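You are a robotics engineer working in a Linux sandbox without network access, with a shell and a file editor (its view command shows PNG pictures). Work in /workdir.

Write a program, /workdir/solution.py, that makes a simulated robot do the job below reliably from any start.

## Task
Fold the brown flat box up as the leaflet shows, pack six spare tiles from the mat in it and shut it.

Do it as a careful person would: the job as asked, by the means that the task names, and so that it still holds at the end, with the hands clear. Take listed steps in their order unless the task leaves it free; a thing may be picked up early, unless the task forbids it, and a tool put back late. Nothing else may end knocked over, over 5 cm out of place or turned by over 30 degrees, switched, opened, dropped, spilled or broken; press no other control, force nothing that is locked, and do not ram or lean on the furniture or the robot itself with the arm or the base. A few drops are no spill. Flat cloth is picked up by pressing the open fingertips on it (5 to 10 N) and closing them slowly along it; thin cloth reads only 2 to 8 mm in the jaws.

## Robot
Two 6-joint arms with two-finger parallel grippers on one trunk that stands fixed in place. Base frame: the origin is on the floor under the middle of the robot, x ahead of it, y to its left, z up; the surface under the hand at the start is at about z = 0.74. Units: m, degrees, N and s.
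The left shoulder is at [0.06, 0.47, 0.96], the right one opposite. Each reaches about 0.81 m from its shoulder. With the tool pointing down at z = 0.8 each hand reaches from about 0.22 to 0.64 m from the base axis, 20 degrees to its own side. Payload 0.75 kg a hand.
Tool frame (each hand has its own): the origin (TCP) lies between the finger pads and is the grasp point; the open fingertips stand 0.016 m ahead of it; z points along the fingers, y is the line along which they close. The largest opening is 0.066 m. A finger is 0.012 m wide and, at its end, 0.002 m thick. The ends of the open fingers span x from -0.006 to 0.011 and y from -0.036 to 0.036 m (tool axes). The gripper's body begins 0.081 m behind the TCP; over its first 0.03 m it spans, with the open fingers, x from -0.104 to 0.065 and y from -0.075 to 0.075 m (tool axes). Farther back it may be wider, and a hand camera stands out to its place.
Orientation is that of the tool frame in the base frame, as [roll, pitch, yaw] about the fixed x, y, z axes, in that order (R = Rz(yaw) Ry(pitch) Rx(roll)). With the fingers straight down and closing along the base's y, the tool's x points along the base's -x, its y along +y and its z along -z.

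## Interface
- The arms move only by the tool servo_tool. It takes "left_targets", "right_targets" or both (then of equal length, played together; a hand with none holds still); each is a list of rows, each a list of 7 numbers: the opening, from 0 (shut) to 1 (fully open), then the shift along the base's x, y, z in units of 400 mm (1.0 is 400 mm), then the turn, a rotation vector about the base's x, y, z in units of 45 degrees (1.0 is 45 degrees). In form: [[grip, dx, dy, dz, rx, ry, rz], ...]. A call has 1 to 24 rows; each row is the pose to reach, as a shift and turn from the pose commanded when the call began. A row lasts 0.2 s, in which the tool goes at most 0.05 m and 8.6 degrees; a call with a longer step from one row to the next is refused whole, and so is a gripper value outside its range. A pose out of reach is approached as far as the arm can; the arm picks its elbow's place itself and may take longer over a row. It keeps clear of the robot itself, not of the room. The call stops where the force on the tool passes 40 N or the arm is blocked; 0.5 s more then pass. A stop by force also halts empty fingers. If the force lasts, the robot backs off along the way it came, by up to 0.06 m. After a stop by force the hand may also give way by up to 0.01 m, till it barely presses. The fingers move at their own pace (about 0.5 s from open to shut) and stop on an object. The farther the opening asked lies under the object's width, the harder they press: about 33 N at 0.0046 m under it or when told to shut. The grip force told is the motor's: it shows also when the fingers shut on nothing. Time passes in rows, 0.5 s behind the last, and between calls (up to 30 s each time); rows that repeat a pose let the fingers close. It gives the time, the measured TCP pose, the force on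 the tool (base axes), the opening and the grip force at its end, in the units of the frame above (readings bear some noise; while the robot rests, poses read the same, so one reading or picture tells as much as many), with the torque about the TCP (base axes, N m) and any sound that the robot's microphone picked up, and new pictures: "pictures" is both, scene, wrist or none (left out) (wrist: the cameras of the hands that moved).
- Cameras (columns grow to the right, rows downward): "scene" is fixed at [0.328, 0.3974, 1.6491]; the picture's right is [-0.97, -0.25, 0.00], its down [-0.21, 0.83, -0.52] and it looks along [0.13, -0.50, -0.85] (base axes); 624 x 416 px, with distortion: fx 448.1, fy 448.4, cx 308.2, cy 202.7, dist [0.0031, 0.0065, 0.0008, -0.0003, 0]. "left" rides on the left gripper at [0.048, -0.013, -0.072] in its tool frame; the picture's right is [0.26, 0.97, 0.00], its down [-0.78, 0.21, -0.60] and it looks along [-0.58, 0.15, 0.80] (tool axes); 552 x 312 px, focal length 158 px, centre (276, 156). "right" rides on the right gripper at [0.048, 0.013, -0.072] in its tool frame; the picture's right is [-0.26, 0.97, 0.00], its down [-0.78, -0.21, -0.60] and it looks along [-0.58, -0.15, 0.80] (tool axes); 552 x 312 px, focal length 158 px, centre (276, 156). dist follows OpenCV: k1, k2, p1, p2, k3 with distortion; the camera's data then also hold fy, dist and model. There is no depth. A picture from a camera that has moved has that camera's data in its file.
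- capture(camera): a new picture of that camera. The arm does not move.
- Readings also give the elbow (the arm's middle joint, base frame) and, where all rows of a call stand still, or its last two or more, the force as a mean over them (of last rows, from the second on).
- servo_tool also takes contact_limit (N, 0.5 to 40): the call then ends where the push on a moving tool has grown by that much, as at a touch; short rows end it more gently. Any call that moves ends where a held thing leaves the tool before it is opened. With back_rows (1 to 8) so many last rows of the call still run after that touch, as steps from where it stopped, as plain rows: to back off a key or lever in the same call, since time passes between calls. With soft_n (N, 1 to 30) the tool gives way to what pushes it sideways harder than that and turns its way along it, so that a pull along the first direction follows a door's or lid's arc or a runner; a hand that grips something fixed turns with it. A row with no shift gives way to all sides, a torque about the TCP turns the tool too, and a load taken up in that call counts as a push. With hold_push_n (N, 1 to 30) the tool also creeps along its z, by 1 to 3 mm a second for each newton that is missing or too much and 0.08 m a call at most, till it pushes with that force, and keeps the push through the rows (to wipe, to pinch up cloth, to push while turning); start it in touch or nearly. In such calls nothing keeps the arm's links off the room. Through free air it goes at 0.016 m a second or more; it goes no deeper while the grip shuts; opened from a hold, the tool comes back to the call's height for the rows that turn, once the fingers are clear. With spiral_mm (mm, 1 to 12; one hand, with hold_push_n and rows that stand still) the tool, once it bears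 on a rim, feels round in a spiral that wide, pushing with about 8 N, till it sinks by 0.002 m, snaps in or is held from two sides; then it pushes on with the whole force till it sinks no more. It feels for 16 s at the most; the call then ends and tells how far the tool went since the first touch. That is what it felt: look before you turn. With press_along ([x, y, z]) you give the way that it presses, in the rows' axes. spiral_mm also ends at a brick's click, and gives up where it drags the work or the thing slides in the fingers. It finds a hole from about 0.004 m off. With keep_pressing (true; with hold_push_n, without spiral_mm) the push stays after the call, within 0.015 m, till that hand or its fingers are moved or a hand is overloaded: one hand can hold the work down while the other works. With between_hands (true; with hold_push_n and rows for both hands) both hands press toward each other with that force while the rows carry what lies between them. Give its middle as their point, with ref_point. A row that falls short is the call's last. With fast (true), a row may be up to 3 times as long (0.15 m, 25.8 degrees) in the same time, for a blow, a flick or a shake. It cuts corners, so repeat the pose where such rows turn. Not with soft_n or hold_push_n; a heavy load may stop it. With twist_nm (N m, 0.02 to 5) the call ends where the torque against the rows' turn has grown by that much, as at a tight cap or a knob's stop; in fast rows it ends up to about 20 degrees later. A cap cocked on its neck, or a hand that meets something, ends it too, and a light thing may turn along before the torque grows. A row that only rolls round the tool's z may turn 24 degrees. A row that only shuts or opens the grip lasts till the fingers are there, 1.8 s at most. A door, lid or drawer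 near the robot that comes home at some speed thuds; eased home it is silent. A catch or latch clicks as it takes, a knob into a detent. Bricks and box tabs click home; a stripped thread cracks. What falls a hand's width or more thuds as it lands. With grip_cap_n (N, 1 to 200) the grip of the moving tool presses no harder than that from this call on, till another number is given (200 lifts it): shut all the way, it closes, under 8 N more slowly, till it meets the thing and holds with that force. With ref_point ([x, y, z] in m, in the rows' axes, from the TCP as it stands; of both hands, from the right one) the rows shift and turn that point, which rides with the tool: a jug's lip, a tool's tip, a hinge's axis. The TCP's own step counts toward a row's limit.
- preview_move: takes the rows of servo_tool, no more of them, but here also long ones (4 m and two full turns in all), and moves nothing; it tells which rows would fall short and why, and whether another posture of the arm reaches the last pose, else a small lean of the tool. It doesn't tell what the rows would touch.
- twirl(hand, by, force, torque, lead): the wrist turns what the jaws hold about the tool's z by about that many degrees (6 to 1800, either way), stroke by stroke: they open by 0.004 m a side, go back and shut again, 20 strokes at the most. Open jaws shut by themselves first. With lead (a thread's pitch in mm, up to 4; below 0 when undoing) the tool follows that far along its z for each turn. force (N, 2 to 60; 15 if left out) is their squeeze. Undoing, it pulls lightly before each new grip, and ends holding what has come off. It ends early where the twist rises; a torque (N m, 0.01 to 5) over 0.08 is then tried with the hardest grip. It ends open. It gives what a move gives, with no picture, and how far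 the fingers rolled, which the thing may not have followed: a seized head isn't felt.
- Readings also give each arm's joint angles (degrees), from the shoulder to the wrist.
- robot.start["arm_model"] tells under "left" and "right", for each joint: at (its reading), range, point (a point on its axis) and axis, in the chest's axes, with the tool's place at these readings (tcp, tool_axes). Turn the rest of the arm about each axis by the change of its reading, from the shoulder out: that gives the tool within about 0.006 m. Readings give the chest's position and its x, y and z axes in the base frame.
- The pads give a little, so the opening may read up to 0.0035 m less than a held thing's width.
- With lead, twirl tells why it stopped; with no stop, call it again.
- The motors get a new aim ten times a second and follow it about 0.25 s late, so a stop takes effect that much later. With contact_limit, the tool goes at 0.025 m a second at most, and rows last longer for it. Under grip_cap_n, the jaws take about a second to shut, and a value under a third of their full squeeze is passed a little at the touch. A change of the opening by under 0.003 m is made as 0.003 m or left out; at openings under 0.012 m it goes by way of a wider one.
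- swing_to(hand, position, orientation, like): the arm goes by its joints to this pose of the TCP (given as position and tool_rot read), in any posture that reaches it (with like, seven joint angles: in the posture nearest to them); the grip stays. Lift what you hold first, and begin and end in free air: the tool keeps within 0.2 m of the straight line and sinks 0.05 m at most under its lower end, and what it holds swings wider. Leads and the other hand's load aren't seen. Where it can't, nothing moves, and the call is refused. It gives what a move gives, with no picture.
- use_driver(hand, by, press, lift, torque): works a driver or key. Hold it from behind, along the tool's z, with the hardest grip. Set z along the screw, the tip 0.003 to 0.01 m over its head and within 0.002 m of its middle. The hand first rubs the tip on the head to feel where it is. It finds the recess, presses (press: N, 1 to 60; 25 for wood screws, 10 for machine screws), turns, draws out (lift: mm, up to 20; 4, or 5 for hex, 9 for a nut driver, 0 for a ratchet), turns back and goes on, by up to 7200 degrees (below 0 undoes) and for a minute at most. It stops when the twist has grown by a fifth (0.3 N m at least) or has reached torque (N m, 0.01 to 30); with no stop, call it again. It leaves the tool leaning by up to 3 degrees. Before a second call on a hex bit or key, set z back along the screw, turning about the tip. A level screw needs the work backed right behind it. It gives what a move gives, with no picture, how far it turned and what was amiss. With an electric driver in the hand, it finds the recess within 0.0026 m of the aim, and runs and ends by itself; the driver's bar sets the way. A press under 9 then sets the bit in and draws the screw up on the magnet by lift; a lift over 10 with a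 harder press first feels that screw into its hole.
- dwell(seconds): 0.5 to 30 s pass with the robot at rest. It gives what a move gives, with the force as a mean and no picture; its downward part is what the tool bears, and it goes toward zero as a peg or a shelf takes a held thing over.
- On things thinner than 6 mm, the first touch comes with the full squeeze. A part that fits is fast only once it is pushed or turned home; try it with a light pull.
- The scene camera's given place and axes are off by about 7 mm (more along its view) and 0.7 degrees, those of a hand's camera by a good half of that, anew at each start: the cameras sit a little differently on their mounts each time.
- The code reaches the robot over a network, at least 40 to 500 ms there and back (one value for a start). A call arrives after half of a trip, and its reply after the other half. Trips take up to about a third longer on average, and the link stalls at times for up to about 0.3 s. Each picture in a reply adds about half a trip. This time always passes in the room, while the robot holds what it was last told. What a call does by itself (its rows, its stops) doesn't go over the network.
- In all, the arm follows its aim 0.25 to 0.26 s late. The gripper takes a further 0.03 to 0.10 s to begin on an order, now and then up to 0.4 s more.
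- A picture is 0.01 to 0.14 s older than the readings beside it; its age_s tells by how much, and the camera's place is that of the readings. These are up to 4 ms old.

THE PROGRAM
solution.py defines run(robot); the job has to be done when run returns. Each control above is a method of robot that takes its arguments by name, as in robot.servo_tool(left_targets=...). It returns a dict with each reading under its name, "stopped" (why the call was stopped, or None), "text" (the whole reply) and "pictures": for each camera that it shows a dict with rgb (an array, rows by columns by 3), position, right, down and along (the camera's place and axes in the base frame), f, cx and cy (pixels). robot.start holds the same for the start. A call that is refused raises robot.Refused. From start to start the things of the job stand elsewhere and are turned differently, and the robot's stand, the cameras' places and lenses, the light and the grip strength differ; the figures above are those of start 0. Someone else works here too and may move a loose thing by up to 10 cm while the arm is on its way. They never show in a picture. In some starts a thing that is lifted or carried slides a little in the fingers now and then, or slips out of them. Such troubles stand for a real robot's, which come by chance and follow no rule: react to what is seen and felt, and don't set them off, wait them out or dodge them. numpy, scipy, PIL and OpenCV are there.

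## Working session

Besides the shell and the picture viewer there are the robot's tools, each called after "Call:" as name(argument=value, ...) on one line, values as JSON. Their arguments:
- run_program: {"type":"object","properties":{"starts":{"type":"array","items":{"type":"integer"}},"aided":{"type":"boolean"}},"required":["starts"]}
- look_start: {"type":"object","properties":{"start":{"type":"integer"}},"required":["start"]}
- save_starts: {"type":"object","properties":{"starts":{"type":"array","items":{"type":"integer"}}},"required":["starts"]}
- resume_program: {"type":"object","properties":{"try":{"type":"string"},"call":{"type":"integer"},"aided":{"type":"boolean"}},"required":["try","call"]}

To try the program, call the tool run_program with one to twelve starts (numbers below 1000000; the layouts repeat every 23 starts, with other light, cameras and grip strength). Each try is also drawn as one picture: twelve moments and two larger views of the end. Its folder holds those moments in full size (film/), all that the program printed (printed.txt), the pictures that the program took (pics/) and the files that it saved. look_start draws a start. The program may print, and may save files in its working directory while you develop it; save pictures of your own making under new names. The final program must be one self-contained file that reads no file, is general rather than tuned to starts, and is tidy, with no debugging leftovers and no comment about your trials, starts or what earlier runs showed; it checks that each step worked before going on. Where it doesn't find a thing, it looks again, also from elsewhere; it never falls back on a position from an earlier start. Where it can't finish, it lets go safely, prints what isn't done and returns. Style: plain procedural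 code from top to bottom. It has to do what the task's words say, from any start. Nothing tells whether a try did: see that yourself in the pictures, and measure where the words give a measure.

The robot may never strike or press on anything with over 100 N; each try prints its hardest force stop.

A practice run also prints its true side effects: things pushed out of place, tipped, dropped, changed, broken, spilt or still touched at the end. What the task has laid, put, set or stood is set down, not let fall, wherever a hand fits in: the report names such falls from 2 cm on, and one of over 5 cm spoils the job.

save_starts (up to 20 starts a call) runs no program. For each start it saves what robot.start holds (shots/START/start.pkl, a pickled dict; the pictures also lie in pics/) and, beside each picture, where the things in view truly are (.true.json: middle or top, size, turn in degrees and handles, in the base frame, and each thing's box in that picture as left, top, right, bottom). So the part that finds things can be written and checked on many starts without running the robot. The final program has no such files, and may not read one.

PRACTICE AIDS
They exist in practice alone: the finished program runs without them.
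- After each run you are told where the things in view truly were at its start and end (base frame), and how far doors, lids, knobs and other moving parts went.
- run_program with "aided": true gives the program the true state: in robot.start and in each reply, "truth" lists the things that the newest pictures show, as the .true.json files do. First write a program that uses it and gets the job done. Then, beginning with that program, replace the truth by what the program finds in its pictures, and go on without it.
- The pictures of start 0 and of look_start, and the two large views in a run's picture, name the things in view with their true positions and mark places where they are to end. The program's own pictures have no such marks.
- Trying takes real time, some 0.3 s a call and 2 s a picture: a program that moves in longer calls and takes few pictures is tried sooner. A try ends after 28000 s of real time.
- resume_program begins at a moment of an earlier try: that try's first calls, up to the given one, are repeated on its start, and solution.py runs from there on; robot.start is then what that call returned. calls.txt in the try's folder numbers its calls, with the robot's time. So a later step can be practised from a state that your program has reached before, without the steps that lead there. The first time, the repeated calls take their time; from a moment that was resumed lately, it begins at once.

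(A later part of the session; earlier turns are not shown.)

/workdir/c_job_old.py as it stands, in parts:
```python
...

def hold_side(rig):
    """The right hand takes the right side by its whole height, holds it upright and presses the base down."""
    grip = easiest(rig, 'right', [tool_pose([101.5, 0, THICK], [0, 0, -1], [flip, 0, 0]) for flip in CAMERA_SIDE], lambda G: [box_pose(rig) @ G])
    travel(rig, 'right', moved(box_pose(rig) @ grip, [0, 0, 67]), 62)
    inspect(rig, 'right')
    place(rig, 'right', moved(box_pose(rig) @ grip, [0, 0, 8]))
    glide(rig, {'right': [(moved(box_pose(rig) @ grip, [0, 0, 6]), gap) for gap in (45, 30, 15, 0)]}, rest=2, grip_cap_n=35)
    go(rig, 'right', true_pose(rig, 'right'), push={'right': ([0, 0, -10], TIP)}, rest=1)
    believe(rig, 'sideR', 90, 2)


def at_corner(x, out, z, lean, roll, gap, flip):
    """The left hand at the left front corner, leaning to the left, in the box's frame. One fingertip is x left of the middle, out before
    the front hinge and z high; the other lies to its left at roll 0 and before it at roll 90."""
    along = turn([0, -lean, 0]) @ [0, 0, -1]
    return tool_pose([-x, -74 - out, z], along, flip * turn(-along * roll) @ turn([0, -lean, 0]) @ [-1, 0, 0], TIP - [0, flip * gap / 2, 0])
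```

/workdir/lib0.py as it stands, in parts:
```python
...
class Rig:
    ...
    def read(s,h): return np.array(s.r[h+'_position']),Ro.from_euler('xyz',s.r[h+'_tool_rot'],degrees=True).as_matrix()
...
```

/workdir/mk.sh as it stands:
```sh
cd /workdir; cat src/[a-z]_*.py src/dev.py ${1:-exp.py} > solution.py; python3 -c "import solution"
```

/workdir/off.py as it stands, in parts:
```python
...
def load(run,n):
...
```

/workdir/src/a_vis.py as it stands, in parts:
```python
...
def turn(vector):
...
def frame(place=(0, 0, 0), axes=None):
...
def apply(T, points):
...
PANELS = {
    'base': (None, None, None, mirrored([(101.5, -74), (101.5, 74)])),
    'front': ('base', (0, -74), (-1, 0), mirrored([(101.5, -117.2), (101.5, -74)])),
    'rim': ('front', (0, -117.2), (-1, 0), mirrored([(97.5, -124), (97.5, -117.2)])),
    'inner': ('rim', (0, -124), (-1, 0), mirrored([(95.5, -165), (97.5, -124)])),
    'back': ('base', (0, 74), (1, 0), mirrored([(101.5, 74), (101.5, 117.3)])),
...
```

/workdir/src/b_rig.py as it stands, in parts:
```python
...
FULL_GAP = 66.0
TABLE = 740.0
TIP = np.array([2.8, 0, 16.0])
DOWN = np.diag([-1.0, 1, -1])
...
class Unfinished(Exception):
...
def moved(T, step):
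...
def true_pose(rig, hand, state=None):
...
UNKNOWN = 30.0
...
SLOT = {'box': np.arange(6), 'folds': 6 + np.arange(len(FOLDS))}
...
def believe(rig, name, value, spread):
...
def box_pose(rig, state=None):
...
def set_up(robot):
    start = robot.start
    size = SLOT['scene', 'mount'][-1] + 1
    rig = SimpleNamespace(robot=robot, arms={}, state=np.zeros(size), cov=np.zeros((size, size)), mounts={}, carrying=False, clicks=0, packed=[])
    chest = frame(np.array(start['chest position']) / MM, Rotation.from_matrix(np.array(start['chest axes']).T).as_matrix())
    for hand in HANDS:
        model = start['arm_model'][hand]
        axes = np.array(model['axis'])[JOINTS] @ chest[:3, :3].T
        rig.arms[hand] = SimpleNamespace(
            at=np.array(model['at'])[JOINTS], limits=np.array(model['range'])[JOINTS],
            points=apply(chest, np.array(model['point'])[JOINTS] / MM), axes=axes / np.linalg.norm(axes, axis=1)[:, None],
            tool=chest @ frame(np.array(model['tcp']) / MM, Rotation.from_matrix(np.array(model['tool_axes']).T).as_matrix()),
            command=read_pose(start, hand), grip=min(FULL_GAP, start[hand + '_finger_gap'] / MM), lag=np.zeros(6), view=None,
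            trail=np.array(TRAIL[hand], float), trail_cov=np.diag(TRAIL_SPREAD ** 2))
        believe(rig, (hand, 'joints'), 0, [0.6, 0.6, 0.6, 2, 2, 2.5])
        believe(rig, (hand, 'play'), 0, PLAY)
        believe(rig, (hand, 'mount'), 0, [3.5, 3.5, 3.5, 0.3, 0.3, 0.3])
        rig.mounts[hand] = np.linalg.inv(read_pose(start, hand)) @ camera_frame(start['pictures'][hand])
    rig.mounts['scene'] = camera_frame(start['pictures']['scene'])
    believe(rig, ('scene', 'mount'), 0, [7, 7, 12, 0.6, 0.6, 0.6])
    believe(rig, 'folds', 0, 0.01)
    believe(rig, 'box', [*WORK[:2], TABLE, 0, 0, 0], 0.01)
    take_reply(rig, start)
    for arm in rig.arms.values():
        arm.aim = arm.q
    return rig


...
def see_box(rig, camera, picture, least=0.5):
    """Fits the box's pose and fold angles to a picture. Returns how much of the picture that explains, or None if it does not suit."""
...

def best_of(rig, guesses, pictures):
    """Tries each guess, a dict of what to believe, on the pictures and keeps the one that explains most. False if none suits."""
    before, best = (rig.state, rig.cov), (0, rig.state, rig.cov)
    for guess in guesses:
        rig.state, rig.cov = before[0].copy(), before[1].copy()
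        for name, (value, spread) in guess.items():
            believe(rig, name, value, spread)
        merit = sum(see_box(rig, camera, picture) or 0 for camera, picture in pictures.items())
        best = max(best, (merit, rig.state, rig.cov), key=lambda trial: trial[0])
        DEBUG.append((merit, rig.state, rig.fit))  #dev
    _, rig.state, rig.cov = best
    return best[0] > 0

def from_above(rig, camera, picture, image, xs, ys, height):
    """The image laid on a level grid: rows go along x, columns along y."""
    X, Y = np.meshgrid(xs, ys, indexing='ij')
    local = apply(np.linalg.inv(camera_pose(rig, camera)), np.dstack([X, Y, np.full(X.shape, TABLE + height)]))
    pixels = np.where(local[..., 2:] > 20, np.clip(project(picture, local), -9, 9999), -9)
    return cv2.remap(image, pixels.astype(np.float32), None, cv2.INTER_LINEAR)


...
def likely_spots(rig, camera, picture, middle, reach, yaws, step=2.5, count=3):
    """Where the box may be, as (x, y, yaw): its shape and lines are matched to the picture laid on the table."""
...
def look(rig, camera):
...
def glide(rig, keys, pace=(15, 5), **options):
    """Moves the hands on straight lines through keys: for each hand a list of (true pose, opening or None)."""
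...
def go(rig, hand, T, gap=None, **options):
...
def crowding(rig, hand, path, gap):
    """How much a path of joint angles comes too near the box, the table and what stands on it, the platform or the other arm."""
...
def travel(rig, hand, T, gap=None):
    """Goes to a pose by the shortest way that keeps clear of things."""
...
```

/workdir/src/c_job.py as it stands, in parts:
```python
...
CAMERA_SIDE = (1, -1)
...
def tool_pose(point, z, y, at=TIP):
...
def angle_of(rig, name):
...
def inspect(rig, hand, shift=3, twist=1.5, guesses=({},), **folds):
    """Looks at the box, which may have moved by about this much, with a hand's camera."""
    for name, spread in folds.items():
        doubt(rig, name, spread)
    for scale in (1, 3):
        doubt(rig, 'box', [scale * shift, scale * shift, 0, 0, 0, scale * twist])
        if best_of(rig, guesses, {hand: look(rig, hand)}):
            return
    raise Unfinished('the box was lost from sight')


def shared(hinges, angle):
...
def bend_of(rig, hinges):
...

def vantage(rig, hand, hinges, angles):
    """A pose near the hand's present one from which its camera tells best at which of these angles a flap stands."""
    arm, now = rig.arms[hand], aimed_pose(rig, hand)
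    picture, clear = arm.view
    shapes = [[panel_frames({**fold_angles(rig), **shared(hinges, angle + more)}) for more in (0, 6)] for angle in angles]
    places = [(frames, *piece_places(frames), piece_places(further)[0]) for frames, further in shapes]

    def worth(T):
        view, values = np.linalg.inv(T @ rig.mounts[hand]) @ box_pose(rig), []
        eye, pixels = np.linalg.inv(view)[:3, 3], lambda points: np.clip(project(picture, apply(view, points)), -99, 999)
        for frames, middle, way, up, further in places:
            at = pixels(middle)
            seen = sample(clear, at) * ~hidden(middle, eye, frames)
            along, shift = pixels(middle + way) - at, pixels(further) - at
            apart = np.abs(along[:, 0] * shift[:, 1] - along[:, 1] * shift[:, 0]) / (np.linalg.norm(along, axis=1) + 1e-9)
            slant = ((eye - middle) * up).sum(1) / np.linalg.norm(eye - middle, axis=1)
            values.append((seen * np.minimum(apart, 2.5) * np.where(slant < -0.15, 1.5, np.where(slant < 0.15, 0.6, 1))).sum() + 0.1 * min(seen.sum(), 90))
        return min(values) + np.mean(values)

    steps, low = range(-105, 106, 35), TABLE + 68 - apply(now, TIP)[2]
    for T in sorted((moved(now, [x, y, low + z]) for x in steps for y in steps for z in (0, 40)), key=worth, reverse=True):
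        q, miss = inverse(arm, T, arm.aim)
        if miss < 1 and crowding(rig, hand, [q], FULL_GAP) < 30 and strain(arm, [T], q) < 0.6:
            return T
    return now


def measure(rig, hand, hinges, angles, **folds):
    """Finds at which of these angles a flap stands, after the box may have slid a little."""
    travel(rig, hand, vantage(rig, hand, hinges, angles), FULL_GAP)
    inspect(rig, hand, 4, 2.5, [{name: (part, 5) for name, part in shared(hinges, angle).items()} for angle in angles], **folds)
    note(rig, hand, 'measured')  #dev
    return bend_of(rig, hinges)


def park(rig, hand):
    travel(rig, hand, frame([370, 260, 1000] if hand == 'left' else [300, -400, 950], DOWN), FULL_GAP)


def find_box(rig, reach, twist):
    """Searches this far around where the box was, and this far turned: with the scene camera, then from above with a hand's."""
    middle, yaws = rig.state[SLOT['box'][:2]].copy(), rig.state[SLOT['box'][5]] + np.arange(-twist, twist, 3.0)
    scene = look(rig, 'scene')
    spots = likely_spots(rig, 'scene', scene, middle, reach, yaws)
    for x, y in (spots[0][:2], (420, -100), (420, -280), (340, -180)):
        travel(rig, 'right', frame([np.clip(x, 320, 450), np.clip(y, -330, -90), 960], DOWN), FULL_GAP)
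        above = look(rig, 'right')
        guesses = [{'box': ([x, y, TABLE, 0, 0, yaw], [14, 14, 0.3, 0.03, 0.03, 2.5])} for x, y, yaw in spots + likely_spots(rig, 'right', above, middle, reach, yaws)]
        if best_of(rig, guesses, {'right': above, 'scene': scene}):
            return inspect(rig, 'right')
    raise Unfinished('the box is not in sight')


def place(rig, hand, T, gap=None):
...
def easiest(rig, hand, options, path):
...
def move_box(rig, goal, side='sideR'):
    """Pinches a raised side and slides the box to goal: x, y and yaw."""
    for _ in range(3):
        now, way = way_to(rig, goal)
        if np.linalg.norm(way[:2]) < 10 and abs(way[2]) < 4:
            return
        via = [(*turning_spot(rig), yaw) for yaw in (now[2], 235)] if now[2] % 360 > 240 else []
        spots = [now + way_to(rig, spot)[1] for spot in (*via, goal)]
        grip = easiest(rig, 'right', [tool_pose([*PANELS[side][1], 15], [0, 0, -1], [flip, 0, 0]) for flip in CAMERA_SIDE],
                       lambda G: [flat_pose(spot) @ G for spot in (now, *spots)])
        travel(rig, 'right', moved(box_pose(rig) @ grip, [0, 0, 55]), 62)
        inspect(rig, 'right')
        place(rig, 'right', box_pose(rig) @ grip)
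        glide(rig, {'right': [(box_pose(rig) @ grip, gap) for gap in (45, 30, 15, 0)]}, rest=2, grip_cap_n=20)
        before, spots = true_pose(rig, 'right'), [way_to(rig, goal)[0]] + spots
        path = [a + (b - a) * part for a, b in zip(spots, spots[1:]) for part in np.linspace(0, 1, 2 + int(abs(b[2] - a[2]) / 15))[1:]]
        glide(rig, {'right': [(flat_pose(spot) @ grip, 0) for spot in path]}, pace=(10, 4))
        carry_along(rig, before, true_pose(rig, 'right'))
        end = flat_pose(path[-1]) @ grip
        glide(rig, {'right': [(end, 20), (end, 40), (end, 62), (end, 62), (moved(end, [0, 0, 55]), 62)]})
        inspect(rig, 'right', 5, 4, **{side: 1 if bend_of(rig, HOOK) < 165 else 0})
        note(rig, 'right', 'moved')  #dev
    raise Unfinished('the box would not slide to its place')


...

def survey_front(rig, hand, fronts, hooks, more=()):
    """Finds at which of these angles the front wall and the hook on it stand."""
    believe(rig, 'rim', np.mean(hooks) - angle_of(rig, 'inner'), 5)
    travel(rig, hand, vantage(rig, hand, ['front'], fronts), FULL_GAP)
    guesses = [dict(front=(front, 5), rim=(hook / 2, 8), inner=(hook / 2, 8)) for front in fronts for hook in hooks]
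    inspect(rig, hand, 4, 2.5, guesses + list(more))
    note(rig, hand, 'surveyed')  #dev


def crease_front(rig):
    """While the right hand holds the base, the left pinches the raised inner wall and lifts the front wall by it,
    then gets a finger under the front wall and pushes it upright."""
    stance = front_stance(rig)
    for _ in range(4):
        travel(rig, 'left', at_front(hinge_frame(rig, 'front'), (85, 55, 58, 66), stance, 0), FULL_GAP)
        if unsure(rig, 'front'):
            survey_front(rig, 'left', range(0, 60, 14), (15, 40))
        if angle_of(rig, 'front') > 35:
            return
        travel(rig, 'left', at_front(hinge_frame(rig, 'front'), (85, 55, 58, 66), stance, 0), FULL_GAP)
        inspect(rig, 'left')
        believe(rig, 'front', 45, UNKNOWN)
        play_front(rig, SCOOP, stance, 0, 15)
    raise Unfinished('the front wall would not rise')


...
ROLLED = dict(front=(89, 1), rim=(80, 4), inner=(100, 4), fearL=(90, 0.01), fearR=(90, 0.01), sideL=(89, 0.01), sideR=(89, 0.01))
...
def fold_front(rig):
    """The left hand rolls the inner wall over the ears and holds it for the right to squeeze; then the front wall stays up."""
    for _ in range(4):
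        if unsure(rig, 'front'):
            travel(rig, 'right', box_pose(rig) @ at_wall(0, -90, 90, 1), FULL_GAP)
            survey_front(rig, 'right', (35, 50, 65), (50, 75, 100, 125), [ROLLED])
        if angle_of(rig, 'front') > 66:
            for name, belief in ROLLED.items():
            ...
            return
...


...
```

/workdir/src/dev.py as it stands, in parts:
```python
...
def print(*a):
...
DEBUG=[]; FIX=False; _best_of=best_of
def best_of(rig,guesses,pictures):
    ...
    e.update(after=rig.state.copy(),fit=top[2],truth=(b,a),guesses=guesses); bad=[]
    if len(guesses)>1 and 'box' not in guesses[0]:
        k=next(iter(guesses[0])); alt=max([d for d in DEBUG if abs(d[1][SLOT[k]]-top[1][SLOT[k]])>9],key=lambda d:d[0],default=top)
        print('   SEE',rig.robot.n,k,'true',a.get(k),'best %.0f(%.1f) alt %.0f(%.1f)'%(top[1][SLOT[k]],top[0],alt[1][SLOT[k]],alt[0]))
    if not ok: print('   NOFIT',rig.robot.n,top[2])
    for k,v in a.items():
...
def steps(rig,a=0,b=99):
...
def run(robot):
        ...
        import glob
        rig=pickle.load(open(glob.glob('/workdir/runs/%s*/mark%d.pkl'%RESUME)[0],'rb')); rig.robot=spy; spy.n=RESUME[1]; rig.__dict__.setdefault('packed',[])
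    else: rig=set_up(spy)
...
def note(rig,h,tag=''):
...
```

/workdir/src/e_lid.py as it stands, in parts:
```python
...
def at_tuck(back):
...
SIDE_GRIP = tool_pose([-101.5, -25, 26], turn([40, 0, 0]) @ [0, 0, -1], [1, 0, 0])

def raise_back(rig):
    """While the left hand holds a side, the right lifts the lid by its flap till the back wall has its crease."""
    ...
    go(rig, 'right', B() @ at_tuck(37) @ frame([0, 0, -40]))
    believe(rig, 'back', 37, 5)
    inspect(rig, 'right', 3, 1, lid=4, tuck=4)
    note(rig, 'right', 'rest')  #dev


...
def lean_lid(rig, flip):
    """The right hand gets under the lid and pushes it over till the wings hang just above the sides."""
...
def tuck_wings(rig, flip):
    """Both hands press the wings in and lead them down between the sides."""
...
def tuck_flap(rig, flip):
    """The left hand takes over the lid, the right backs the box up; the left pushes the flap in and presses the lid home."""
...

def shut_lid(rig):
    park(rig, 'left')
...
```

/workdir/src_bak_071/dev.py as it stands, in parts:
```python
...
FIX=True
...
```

```bash
cd /workdir; grep -vE "lower tip| tipped | lean | shut F" runs/078*/log.txt | cut -c1-165
```

```text
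  call 478 heard: click, click
MARK 482 STEP 8 rolling the front wall over t809
   SEE 487 front true 89.4 best 82(29.8) alt 70(26.8)
   FIX 487 rim 81 20
   FIX 487 inner 98 15
487 t815 surveyed F [-2  0  2] gap 65.5/0 tip [ -93 -111   69] fearL=90(83) rim=81(20) front=89(82) inner=98(15) sideL=89(88) fearR=90(83) bearL=82(82) box[-2 -3]-1 
MARK 487 STEP 9 seating the tabs t815
490 t821 above rim F [-4 -2 -1] gap 65.5/0 tip [  2 -71  85] rim=81(79) inner=98(103) front=89(87) fearR=90(90) fearL=90(90) sideR=89(89) bearR=83(83) box[-2 -2]+0 t
493 t826 pressed F [ 5  3 24] gap 64.0/0 tip [  1 -70  46] rim=91(79) inner=88(103) box[-2 -2]+0 t0
494 t827 let go F [ 0  0 -2] gap 65.5/0 tip [  2 -71  84]  box[-2 -2]+0 t0
MARK 494 STEP 10 raising the right wing t827
504 t839 moved F [ 0  0 -3] gap 61.9/0 tip [104  -1  70] rim=91(87) inner=88(93) front=89(90) box[-1 -2]-1 t0
   SEE 534 wingR true 35.2 best 32(31.9) alt 5(27.1)
534 t888 measured F [ 1  0 -1] gap 66.0/0 tip [127  85  69] wingR=35(32) box[-2 -2]+0 t0
   SEE 551 wingR true 61.6 best 61(35.0) alt 25(26.8)
551 t912 measured F [-4  0 -2] gap 65.7/0 tip [126  86  68] wingR=62(61) box[-2 -2]+0 t0
MARK 551 STEP 11 raising the left wing t912
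562 t928 moved F [ 0 -1 -4] gap 62.2/0 tip [102   0  71]  box[ 0 -3]+0 t0
   SEE 590 wingL true 31.4 best 30(40.8) alt -2(36.0)
590 t974 measured F [ 7 -1  1] gap 66.0/0 tip [-158  129   69] wingL=31(30) box[-4 -5]+0 t0
   SEE 610 wingL true 52.6 best 51(39.0) alt 3(35.1)
610 t1007 measured F [5 0 0] gap 66.0/0 tip [-149  130   71] wingL=53(51) box[-4 -6]+0 t0
MARK 610 STEP 12 raising the tuck flap t1007
   SEE 638 tuck true 23.2 best 23(37.1) alt 85(21.8)
638 t1053 measured F [-3  3 -3] gap 65.7/0 tip [ 99 281  67] tuck=23(23) box[-3 -3]+0 t0
   SEE 656 tuck true 69.1 best 26(30.4) alt -6(30.4)
   FIX 656 tuck 69 26
656 t1086 measured F [-3  1 -2] gap 66.0/0 tip [ 98 280  67] tuck=69(26) box[-3 -3]+0 t0
   FIX 660 tuck 69 28
   SEE 674 tuck true 77.2 best 81(31.2) alt -5(29.1)
674 t1114 measured F [-3  1 -2] gap 65.8/0 tip [ 95 281  68] tuck=77(81) box[-3 -3]+0 t0
MARK 674 STEP 13 packing the tiles t1114
683 t1127 moved F [ 0  0 -3] gap 62.5/0 tip [102   2  71]  box[-1 -4]-1 t0
ferry [344.  -68.  214.6   0. ]
700 t1157 gripped F [-1 -2  6] gap 44.2/22 tip [-141 -206   12]  box[-1 -4]-1 t0
705 t1165 lowered F [ 0 -2  1] gap 44.2/22 tip [ -48 -144    5]  box[-1 -4]-1 t0
715 t1182 gripped F [1 0 6] gap 44.2/22 tip [ -49 -143    7]  box[-1 -4]-1 t0
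720 t1191 lowered F [ 1  0 10] gap 44.2/23 tip [53 40  9]  box[-1 -4]-1 t0
724 slot (54, 40, 1) seen [55. 37.] true [[58, 40, 12]]
740 t1218 gripped F [ 0 -5  4] gap 44.2/22 tip [-157 -185   15]  box[-1 -4]+0 t0
745 t1226 lowered F [-1 -4  6] gap 44.2/22 tip [ -45 -145    7]  box[-1 -4]+0 t0
754 t1242 gripped F [1 0 7] gap 44.2/21 tip [ -46 -146    8]  box[-1 -4]+0 t0
757 t1249 lowered F [ 2  0 11] gap 44.2/22 tip [-55  41  11]  box[-1 -4]+0 t0
761 slot (-54, 40, 1) seen [-52.  40.] true [[58, 40, 12], [-49, 43, 12]]
773 t1272 gripped F [0 0 7] gap 44.2/22 tip [-183 -278   14]  box[-1 -5]-1 t0
778 t1282 lowered F [-1 -1  6] gap 44.2/22 tip [ -46 -143    6]  box[-1 -5]-1 t0
789 t1301 gripped F [4 3 4] gap 44.2/22 tip [ -46 -146    6]  box[-1 -5]-1 t0
792 t1308 lowered F [2 0 6] gap 44.2/22 tip [ 0 43  9]  box[-1 -5]-1 t0
796 slot (0, 42, 0) seen [ 0. 42.] true [[61, 41, 12], [-46, 42, 12], [7, 45, 12]]
805 t1327 gripped F [-1  1  9] gap 44.2/22 tip [-248 -234   13]  box[-4 -7]+0 t0
810 t1336 lowered F [-1 -6  3] gap 44.2/22 tip [ -39 -147    3]  box[-4 -7]+0 t0
824 t1356 gripped F [0 0 6] gap 44.2/22 tip [ -41 -149    7]  box[-4 -7]+0 t0
829 t1365 lowered F [ 2  0 12] gap 44.2/22 tip [ 58 -19  10]  box[-4 -7]+0 t0
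833 slot (58, -18, 0) seen [ 54. -21.] true [[59, 41, 12], [-48, 42, 12], [5, 45, 12], [60, -18, 12]]
845 t1386 gripped F [ 0 -1  6] gap 44.2/22 tip [-219 -348   13]  box[-2 -6]+0 t0
850 t1396 lowered F [ 0 -2  2] gap 44.2/22 tip [ -45 -145    4]  box[-2 -6]+0 t0
861 t1413 gripped F [-1  1  7] gap 44.2/22 tip [ -47 -149    7]  box[-2 -6]+0 t0
  call 862 stopped in row 5 (right hand): the held thing left the tool; the commanded pose is now the measured one
MISHAP 862 a move was cut short: stopped in row 5 (right hand): the held thing left the tool; the commanded pose is now the measured one
ferry [292.   -4.  214.4   0. ]
890 t1456 gripped F [0 1 6] gap 44.2/22 tip [-297 -307   13]  box[-2 -5]+0 t0
895 t1465 lowered F [-1 -5 10] gap 44.2/22 tip [ -38 -225   10]  box[-2 -5]+0 t0
907 t1484 gripped F [3 1 3] gap 44.2/23 tip [ -40 -229    8]  box[-2 -5]+0 t0
910 t1491 lowered F [ 3  1 14] gap 44.2/22 tip [  0 -18  12]  box[-2 -5]+0 t0
914 slot (0, -18, 0) seen [ -1. -19.] true [[62, 41, 12], [-46, 41, 12], [8, 44, 12], [64, -18, 12], [6, -16, 12]]
936 t1527 gripped F [0 1 7] gap 44.2/22 tip [ -39 -148    8]  box[-5 -7]+1 t0
939 t1534 lowered F [ 1  1 11] gap 44.2/22 tip [-58 -18  11]  box[-5 -7]+1 t0
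943 slot (-58, -18, 0) seen [-61. -18.] true [[60, 41, 12], [-48, 43, 12], [6, 45, 12], [61, -17, 12], [-57, -14, 12], [4, -15, 12]]
MARK 943 STEP 14 shutting the lid t1538
  call 947 stopped in row 1 (right hand): the force on the tool passed its limit at 42 N (the readings are from after the stop); the commanded pose is now the measur
MISHAP 947 a move was cut short: stopped in row 1 (right hand): the force on the tool passed its limit at 42 N (the readings are from after the stop); the commanded 
  call 962 stopped in row 4 (right hand): the force on the tool passed its limit at 40 N (the readings are from after the stop); the commanded pose is now the measur
MISHAP 962 a move was cut short: stopped in row 4 (right hand): the force on the tool passed its limit at 40 N (the readings are from after the stop); the commanded 
986 t1611 moved F [ 0  0 -3] gap 61.6/0 tip [109   0  63]  box[-2 -5]+0 t0
1000 t1637 held F [ 1  7 16] gap 2.2/22 tip [-101  -24   29] sideL=91(89) tuck=77(78) box[-7 -1]-3 t0
1007 t1644 pinch F [0 0 0] gap 2.2/12 tip [  3 263  18] tuck=65(78) box[-4 -5]+1 t0
1011 t1651 lifted F [7 2 0] gap 2.4/12 tip [  2 104 191] tuck=51(78) lid=12(0) bearL=88(82) box[-3 -5]+1 t0
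   FIX 1014 tuck 62 77
1014 t1657 rest F [ 1  1 -3] gap 40.4/0 tip [  1 208 167] tuck=62(77) bearL=83(82) box[-2 -3]+0 t0
1024 t1677 leaned F [-3  2  0] gap 66.0/0 tip [104   4 117] lid=40(40) box[-3 -5]-1 t0
   miss {'left': array([ 9.2, -1.8,  4.7]), 'right': array([-2.6,  1.6,  4.1])}
   miss {'left': array([ 5. , -0.8,  1. ]), 'right': array([-0.2, -1. , -0.2])}
   miss {'left': array([ 1.9, -0.5,  0.9]), 'right': array([ 0.5, -0.5, -0.5])}
1034 t1694 wings in F [-5  6 -4] gap 0.0/17 tip [-98  -4 106] wingL=96(50) wingR=98(59) bearR=90(83) bearL=90(82) box[-3 -2]-1 t0
1037 t1696 e33 F [-4 -1  1] gap 0.0/16 tip [-100  -20   83] wingL=92(50) lid=56(40) box[-3 -2]-1 t0
1041 t1700 e19 F [ 0  0 -1] gap 0.0/17 tip [-132  -20   94] wingR=87(87) wingL=87(87) lid=70(69) box[-3 -2]-1 t0
1051 t1715 left on F [-2 -7  0] gap 31.0/0 tip [  0 -56  79] tuck=69(69) box[ 5 -4]+0 t0
1058 t1724 backstop F [-3  5 -3] gap 66.0/0 tip [ 0 83 32] tuck=79(69) back=90(91) box[ 3 -2]+0 t0
   miss {'left': array([0.2, 0.6, 0.8])}
1061 t1725 e20 F [-3 -9  2] gap 31.3/1 tip [  0 -48  77] tuck=98(69) box[ 3 -2]+0 t0
   miss {'left': array([ 0.5, -1. , -1.5])}
1064 t1727 e15 F [ 0 -2  4] gap 31.2/1 tip [ -1 -47  69] tuck=104(69) lid=74(69) box[ 2 -2]+0 t0
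   miss {'left': array([ 0.7, -1.5, -3.3])}
   miss {'left': array([ 0.7, -0.2,  1.6])}
1068 t1730 e10 F [0 0 3] gap 30.7/2 tip [ -1 -50  58] tuck=100(69) lid=80(69) box[ 2 -1]+0 t0
1071 t1732 shifted F [2 7 0] gap 46.6/1 tip [ -1 -69  51] tuck=96(69) box[1 1]+0 t0
1074 t1736 pressed F [-1 -3  9] gap 46.0/0 tip [ -2 -75  30] tuck=87(69) lid=93(69) box[1 1]+0 t0
1078 t1739 released F [ 2  5 -2] gap 46.0/0 tip [  0 -95 104]  box[1 1]+0 t0
1081 t1742 clear F [ 2  5 -2] gap 46.0/0 tip [  0 -96 105]  box[1 1]+0 t0
MARK 1081 t1742
MARK 1088 end
```

View /workdir/runs/078_start24/film.png

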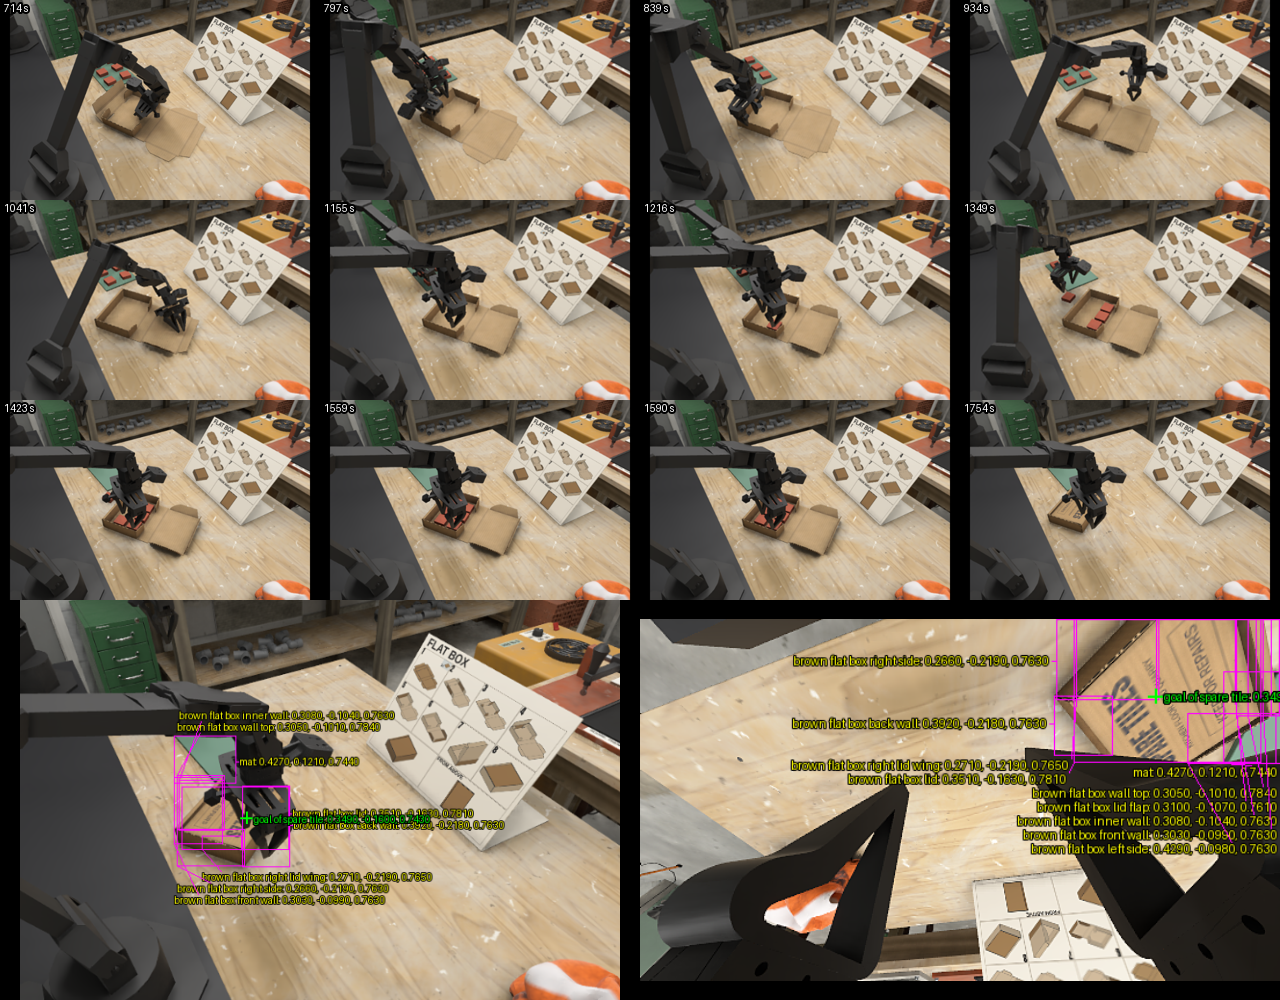

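```bash
cd /workdir
cp -r src src_bak_078; grep -l "left the tool" runs/*/printed.txt runs/*/log.txt | tr '\n' ' '; for f in runs/04[78]*/printed.txt runs/06[01]*/printed.txt runs/071*/printed.txt; do echo $f; grep -B1 -A2 "left the tool" $f | cut -c1-150 | head -12; done; python3 - <<'E'
import pickle,glob,numpy as np
st,L,s,c=pickle.load(open(glob.glob('runs/078*')[0]+'/log.pkl','rb'))
for e in L:
    if e['n'] in (861,862,863): print(e['n'],e['r']['t'],e['r']['right_position'],e['r']['right_finger_gap'],e['r'].get('heard'),[t['centre'] for t in e['r'].get('truth',[]) if 'tile' in t['name']])
E
```

```text
runs/021_start18/printed.txt runs/022_start18/printed.txt runs/032_start14/printed.txt runs/042_start14/printed.txt runs/047_start14/printed.txt runs/057_start12/printed.txt runs/067_start12/printed.txt runs/072_start28/printed.txt runs/072_start42/printed.txt runs/076_start24/log.txt runs/077_start24/log.txt runs/078_start24/log.txt runs/047_start14/printed.txt
748 t1506 gripped F [3 1 6] gap 44.4/24 tip [ -36 -155    6]  box[ 1 -1]+0 t0
  call 749 stopped in row 6 (right hand): the held thing left the tool; the commanded pose is now the measured one
761 t1524 gripped F [-3 -2 12] gap 44.4/24 tip [ -39 -152    8]  box[ 1 -1]+0 t0
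764 t1532 lowered F [ 5  1 14] gap 44.4/24 tip [  0 -17  11] wingL=89(90) box[ 1 -1]+0 t0
runs/048_start14/printed.txt
runs/060_start12/printed.txt
runs/061_start12/printed.txt
runs/071_start12/printed.txt
861 1413.0 [0.3464, -0.0688, 0.763] 0.0442 None [[0.363, -0.278, 0.752], [0.453, -0.219, 0.752], [0.41, -0.251, 0.752], [0.329, -0.23, 0.752], [0.344, -0.065, 0.749], [0.46, 0.21, 0.757]]
862 1415.1 [0.3485, -0.0765, 0.8159] 0.0 None [[0.363, -0.278, 0.752], [0.453, -0.219, 0.752], [0.41, -0.251, 0.752], [0.329, -0.23, 0.752], [0.342, -0.067, 0.749], [0.46, 0.21, 0.757]]
863 1416.5 [0.3485, -0.0764, 0.8159] 0.0 None [[0.363, -0.278, 0.752], [0.453, -0.219, 0.752], [0.41, -0.251, 0.752], [0.329, -0.23, 0.752], [0.342, -0.067, 0.749], [0.46, 0.21, 0.757]]
```

```bash
cd /workdir && python3 - <<'E'
s=open('src/b_rig.py').read()
a=s.index("def best_of("); b=s.index("def from_above(")
s=s[:a]+'''def best_of(rig, guesses, pictures):
    """Tries each guess, a dict of what to believe, on the pictures and keeps the one that explains most.
    Returns all that suit, as (merit, state, covariance)."""
    before, trials = (rig.state, rig.cov), []
    for guess in guesses:
        rig.state, rig.cov = before[0].copy(), before[1].copy()
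        for name, belief in guess.items():
            believe(rig, name, *belief)
        merit = sum(see_box(rig, camera, picture) or 0 for camera, picture in pictures.items())
        if merit:
            trials.append((merit, rig.state, rig.cov))
        DEBUG.append((merit, rig.state, rig.fit))  #dev
    _, rig.state, rig.cov = max(trials, key=lambda trial: trial[0], default=(0, *before))
    return trials


'''+s[b:]
s=s.replace("carrying=False, clicks=0, packed=[])","carrying=False, clicks=0, packed=[], shapes=[{}])")
open('src/b_rig.py','w').write(s)

s=open('src/c_job.py').read()
s=s.replace('''        if best_of(rig, guesses, {hand: look(rig, hand)}):
            return
''','''        trials = best_of(rig, guesses, {hand: look(rig, hand)})
        if trials:
            return trials
''')
s=s.replace("def vantage(rig, hand, hinges, angles):","def vantage(rig, hand, hinges, angles, tried):")
s=s.replace("        if miss < 1 and crowding(","        if miss < 1 and all(np.linalg.norm(T[:3, 3] - U[:3, 3]) > 60 for U in tried) and crowding(")
a=s.index("def measure("); b=s.index("def park(")
s=s[:a]+'''def measure(rig, hand, hinges, angles, shapes=({},), **folds):
    """Finds near which of these angles a flap stands, looking from other places till one angle stands out."""
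    guesses = [{**shape, **{name: (part, 5) for name, part in shared(hinges, angle).items()}} for angle in angles for shape in shapes]
    grid, votes, tried = np.arange(-3.0, max(angles) + 20), 0, []
    for _ in range(3):
        tried.append(vantage(rig, hand, hinges, angles, tried))
        travel(rig, hand, tried[-1], FULL_GAP)
        trials = inspect(rig, hand, 4, 2.5, guesses, **folds)
        merits = np.array([merit - ((grid - sum(state[SLOT[name]] for name in hinges)) / 4) ** 2 for merit, state, _ in trials])
        votes = votes + np.maximum(merits.max(0), max(merit for merit, *_ in trials) - 8)
        best = votes.argmax()
        _, rig.state, rig.cov = trials[merits[:, best].argmax()]
        if votes[best] - votes[np.abs(grid - grid[best]) > 12].max() > 4:
            break
    if abs(bend_of(rig, hinges) - grid[best]) > 6:
        for name, part in shared(hinges, grid[best]).items():
            believe(rig, name, part, 4)
    note(rig, hand, 'measured %s %.0f (%d looks)' % (hinges[0], bend_of(rig, hinges), len(tried)))  #dev
    return bend_of(rig, hinges)


'''+s[b:]
s=s.replace('''    spots = likely_spots(rig, 'scene', scene, middle, reach, yaws)
''','''    spots = likely_spots(rig, 'scene', scene, middle, reach, yaws) + [rig.state[SLOT['box']][[0, 1, 5]]]
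''')
s=s.replace("guesses = [{'box': ([x, y, TABLE, 0, 0, yaw], [14, 14, 0.3, 0.03, 0.03, 2.5])} for x, y, yaw in spots + likely_spots(rig, 'right', above, middle, reach, yaws)]",
"guesses = [{'box': ([x, y, TABLE, 0, 0, yaw], [14, 14, 0.3, 0.03, 0.03, 2.5]), **shape}\n                   for x, y, yaw in spots + likely_spots(rig, 'right', above, middle, reach, yaws) for shape in rig.shapes]")
s=s.replace("[*PANELS[side][1], 15]","[*PANELS[side][1], 25 if rig.packed else 15]")
a=s.index("def survey_front("); b=s.index("def crease_front(")
s=s[:a]+'''def survey_front(rig, hand, fronts, hooks):
    """Finds near which of these angles the front wall and the hook on it stand."""
    believe(rig, 'rim', np.median(hooks) - angle_of(rig, 'inner'), 5)
    measure(rig, hand, ['front'], fronts, [dict(rim=(hook / 2, 8), inner=(hook / 2, 8)) for hook in hooks])


'''+s[b:]
s=s.replace("survey_front(rig, 'right', (35, 50, 65), (50, 75, 100, 125), [ROLLED])","survey_front(rig, 'right', (35, 50, 65, 88), (50, 80, 110, 140, 180))")
open('src/c_job.py','w').write(s)

s=open('src/e_lid.py').read()
a=s.index("def raise_back("); b=s.index("    inspect(rig, 'right')\n    place(rig, 'right', B() @ at_tuck(0) @")
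s=s[:a]+'''def hold_side(rig):
    travel(rig, 'left', moved(box_pose(rig) @ SIDE_GRIP, [0, 0, 55]), 50)
    inspect(rig, 'left')
    place(rig, 'left', box_pose(rig) @ SIDE_GRIP)
    glide(rig, {'left': [(box_pose(rig) @ SIDE_GRIP, gap) for gap in (35, 20, 0)]}, rest=2, grip_cap_n=30)
    go(rig, 'left', true_pose(rig, 'left'), push={'left': ([0, 0, -9], TIP)}, rest=1)
    note(rig, 'left', 'held')  #dev
    if not 1 < rig.arms['left'].gap < 6:
        raise Unfinished('the left hand missed the side')


def raise_back(rig):
    """The right hand lifts the lid by its flap till the back wall has its crease."""
    B = lambda: box_pose(rig)
    travel(rig, 'right', moved(B() @ at_tuck(0), [0, 0, 60]), FULL_GAP)
'''+s[b:]
s=s.replace('''    believe(rig, 'back', 37, 5)
    inspect(rig, 'right', 3, 1, lid=4, tuck=4)
    note(rig, 'right', 'rest')  #dev
''','''    inspect(rig, 'right', 3, 1, [{'back': (back, 5)} for back in (0, 20, 37)], lid=4, tuck=6)
    note(rig, 'right', 'rest')  #dev
    if angle_of(rig, 'back') < 24:
        raise Unfinished('the back wall would not rise')
''')
a=s.index("def shut_lid(")
s=s[:a]+'''def press_lid(rig):
    """Presses on the lid just behind its flap."""
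    pose = lambda z, flip: box_pose(rig) @ tool_pose([0, -50, z], [0, 0, -1], [flip, 0, 0])
    flip = easiest(rig, 'right', CAMERA_SIDE, lambda f: [pose(50, f)])
    travel(rig, 'right', pose(100, flip), FULL_GAP)
    go(rig, 'right', pose(46, flip), pace=(4, 4), push={'right': ([0, 0, -7], TIP)}, rest=3)
    go(rig, 'right', pose(100, flip), pace=(6, 4))


# Angles of the back wall and of the lid at which the two may come to rest.
LID_RESTS = [(0, 0), (20, 0), (38, 0), (47, 20), (47, 42), (65, 50), (88, 62), (90, 78), (90, 92)]


def survey_lid(rig):
    for y in (-90, -40):
        travel(rig, 'right', moved(box_pose(rig) @ frame([110, y, 0]), [0, 0, 0]) @ frame([0, 0, 215], turn([0, 0, -rig.state[SLOT['box'][5]]]) @ DOWN), FULL_GAP)
    inspect(rig, 'right', 6, 3, rig.shapes)
    note(rig, 'right', 'lid seen %.0f %.0f' % (angle_of(rig, 'back'), angle_of(rig, 'lid')))  #dev


def shut_lid(rig):
    park(rig, 'left')
    for _ in range(4):
        if rig.shapes != [{}]:
            survey_lid(rig)
        back, lid = angle_of(rig, 'back'), angle_of(rig, 'lid')
        if back > 84 and back + lid > 177:
            return
        if back > 84 and back + lid > 168:
            press_lid(rig)
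            continue
        move_box(rig, (352, -168, 222))
        hold_side(rig)
        rig.shapes = [dict(back=(back, 4), lid=(lid, 4), tuck=(88 if lid > 85 else 70, 6), wingL=(88 if back > 80 else 55, 6), wingR=(88 if back > 80 else 55, 6))
                      for back, lid in LID_RESTS]
        if back < 24:
            raise_back(rig)
        lean_lid(rig, -1)
        tuck_wings(rig, -1)
        tuck_flap(rig, -1)
        park(rig, 'left')
    raise Unfinished('the lid would not stay shut')
'''
s=s.replace('''    for y in (-90, -40):
        travel(rig, 'right', moved(box_pose(rig) @ frame([110, y, 0]), [0, 0, 0]) @ frame([0, 0, 215], turn([0, 0, -rig.state[SLOT['box'][5]]]) @ DOWN), FULL_GAP)
''','''    travel(rig, 'right', frame(apply(box_pose(rig), [130, 10, 215]), DOWN), FULL_GAP)
''')
open('src/e_lid.py','w').write(s)
s=open('src/dev.py').read()
s=s.replace("rig.__dict__.setdefault('packed',[])","rig.__dict__.setdefault('shapes',[{}])")
a=s.index("    if len(guesses)>1 and 'box' not in guesses[0]:"); b=s.index("    if not ok: print('   NOFIT'")
s=s[:a]+s[b:]
open('src/dev.py','w').write(s)
E
cat > exp.py <<'E'
RESUME=('078_start24',943)
def experiment(rig):
    steps(rig,14)
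    for T in ([130,10,215],[150,-20,150],[160,-40,110],[100,-100,130],[120,60,130]):
      try:
        travel(rig,'right',frame(apply(box_pose(rig),T),DOWN),FULL_GAP); inspect(rig,'right',6,3,rig.shapes); note(rig,'right','lid seen %.0f %.0f' % (angle_of(rig, 'back'), angle_of(rig, 'lid')))
      except Unfinished as e: print(e)
    park(rig,'right'); look(rig,'scene')
E
sh mk.sh
```

```text
(no output)
```

```bash
cd /workdir && cat > exp.py <<'E'
def experiment(rig):
    steps(rig)
    if rig.shapes!=[{}]:
      for T in ([150,-20,150],[160,-40,110],[100,-100,130],[120,60,130]):
        try:
          travel(rig,'right',frame(apply(box_pose(rig),T),DOWN),FULL_GAP); inspect(rig,'right',6,3,rig.shapes); note(rig,'right','lid seen %.0f %.0f' % (angle_of(rig, 'back'), angle_of(rig, 'lid')))
        except Unfinished as e: print(e)
      park(rig,'right'); look(rig,'scene')
E
sh mk.sh; python3 -c "import solution"; cat > brief.sh <<'E'
#!/bin/sh
# brief.sh RUNGLOB : the short story of each run
for d in runs/$1*; do echo "== $d"; grep -E "MARK|MISHAP|FAILED|UNFIN|NOFIT|FIX|measured |lid seen|click| slot " $d/log.txt | sed -E 's/ F \[[^]]*\] gap [^ ]* tip \[[^]]*\]//; s/MARK ([0-9]*) STEP ([0-9]*) .* (t[0-9]*)$/\n#\2 @\1 \3/; s/ box\[.*//; s/ true \[.*//; s/a move was cut short: //; s/ \(the readings.*//; s/^ *//' | cut -c1-${2:-70} | tr '\n' '|' | sed 's/||/\n/g'; echo; done
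E
chmod +x brief.sh; ./brief.sh 078 | cut -c1-200 | head -5
```

```text
== runs/078_start24
call 478 heard: click, click
#8 @482 t809|FIX 487 rim 81 20|FIX 487 inner 98 15
#9 @487 t815
#10 @494 t827|534 t888 measured wingR=35(32)|551 t912 measured wingR=62(61)
```

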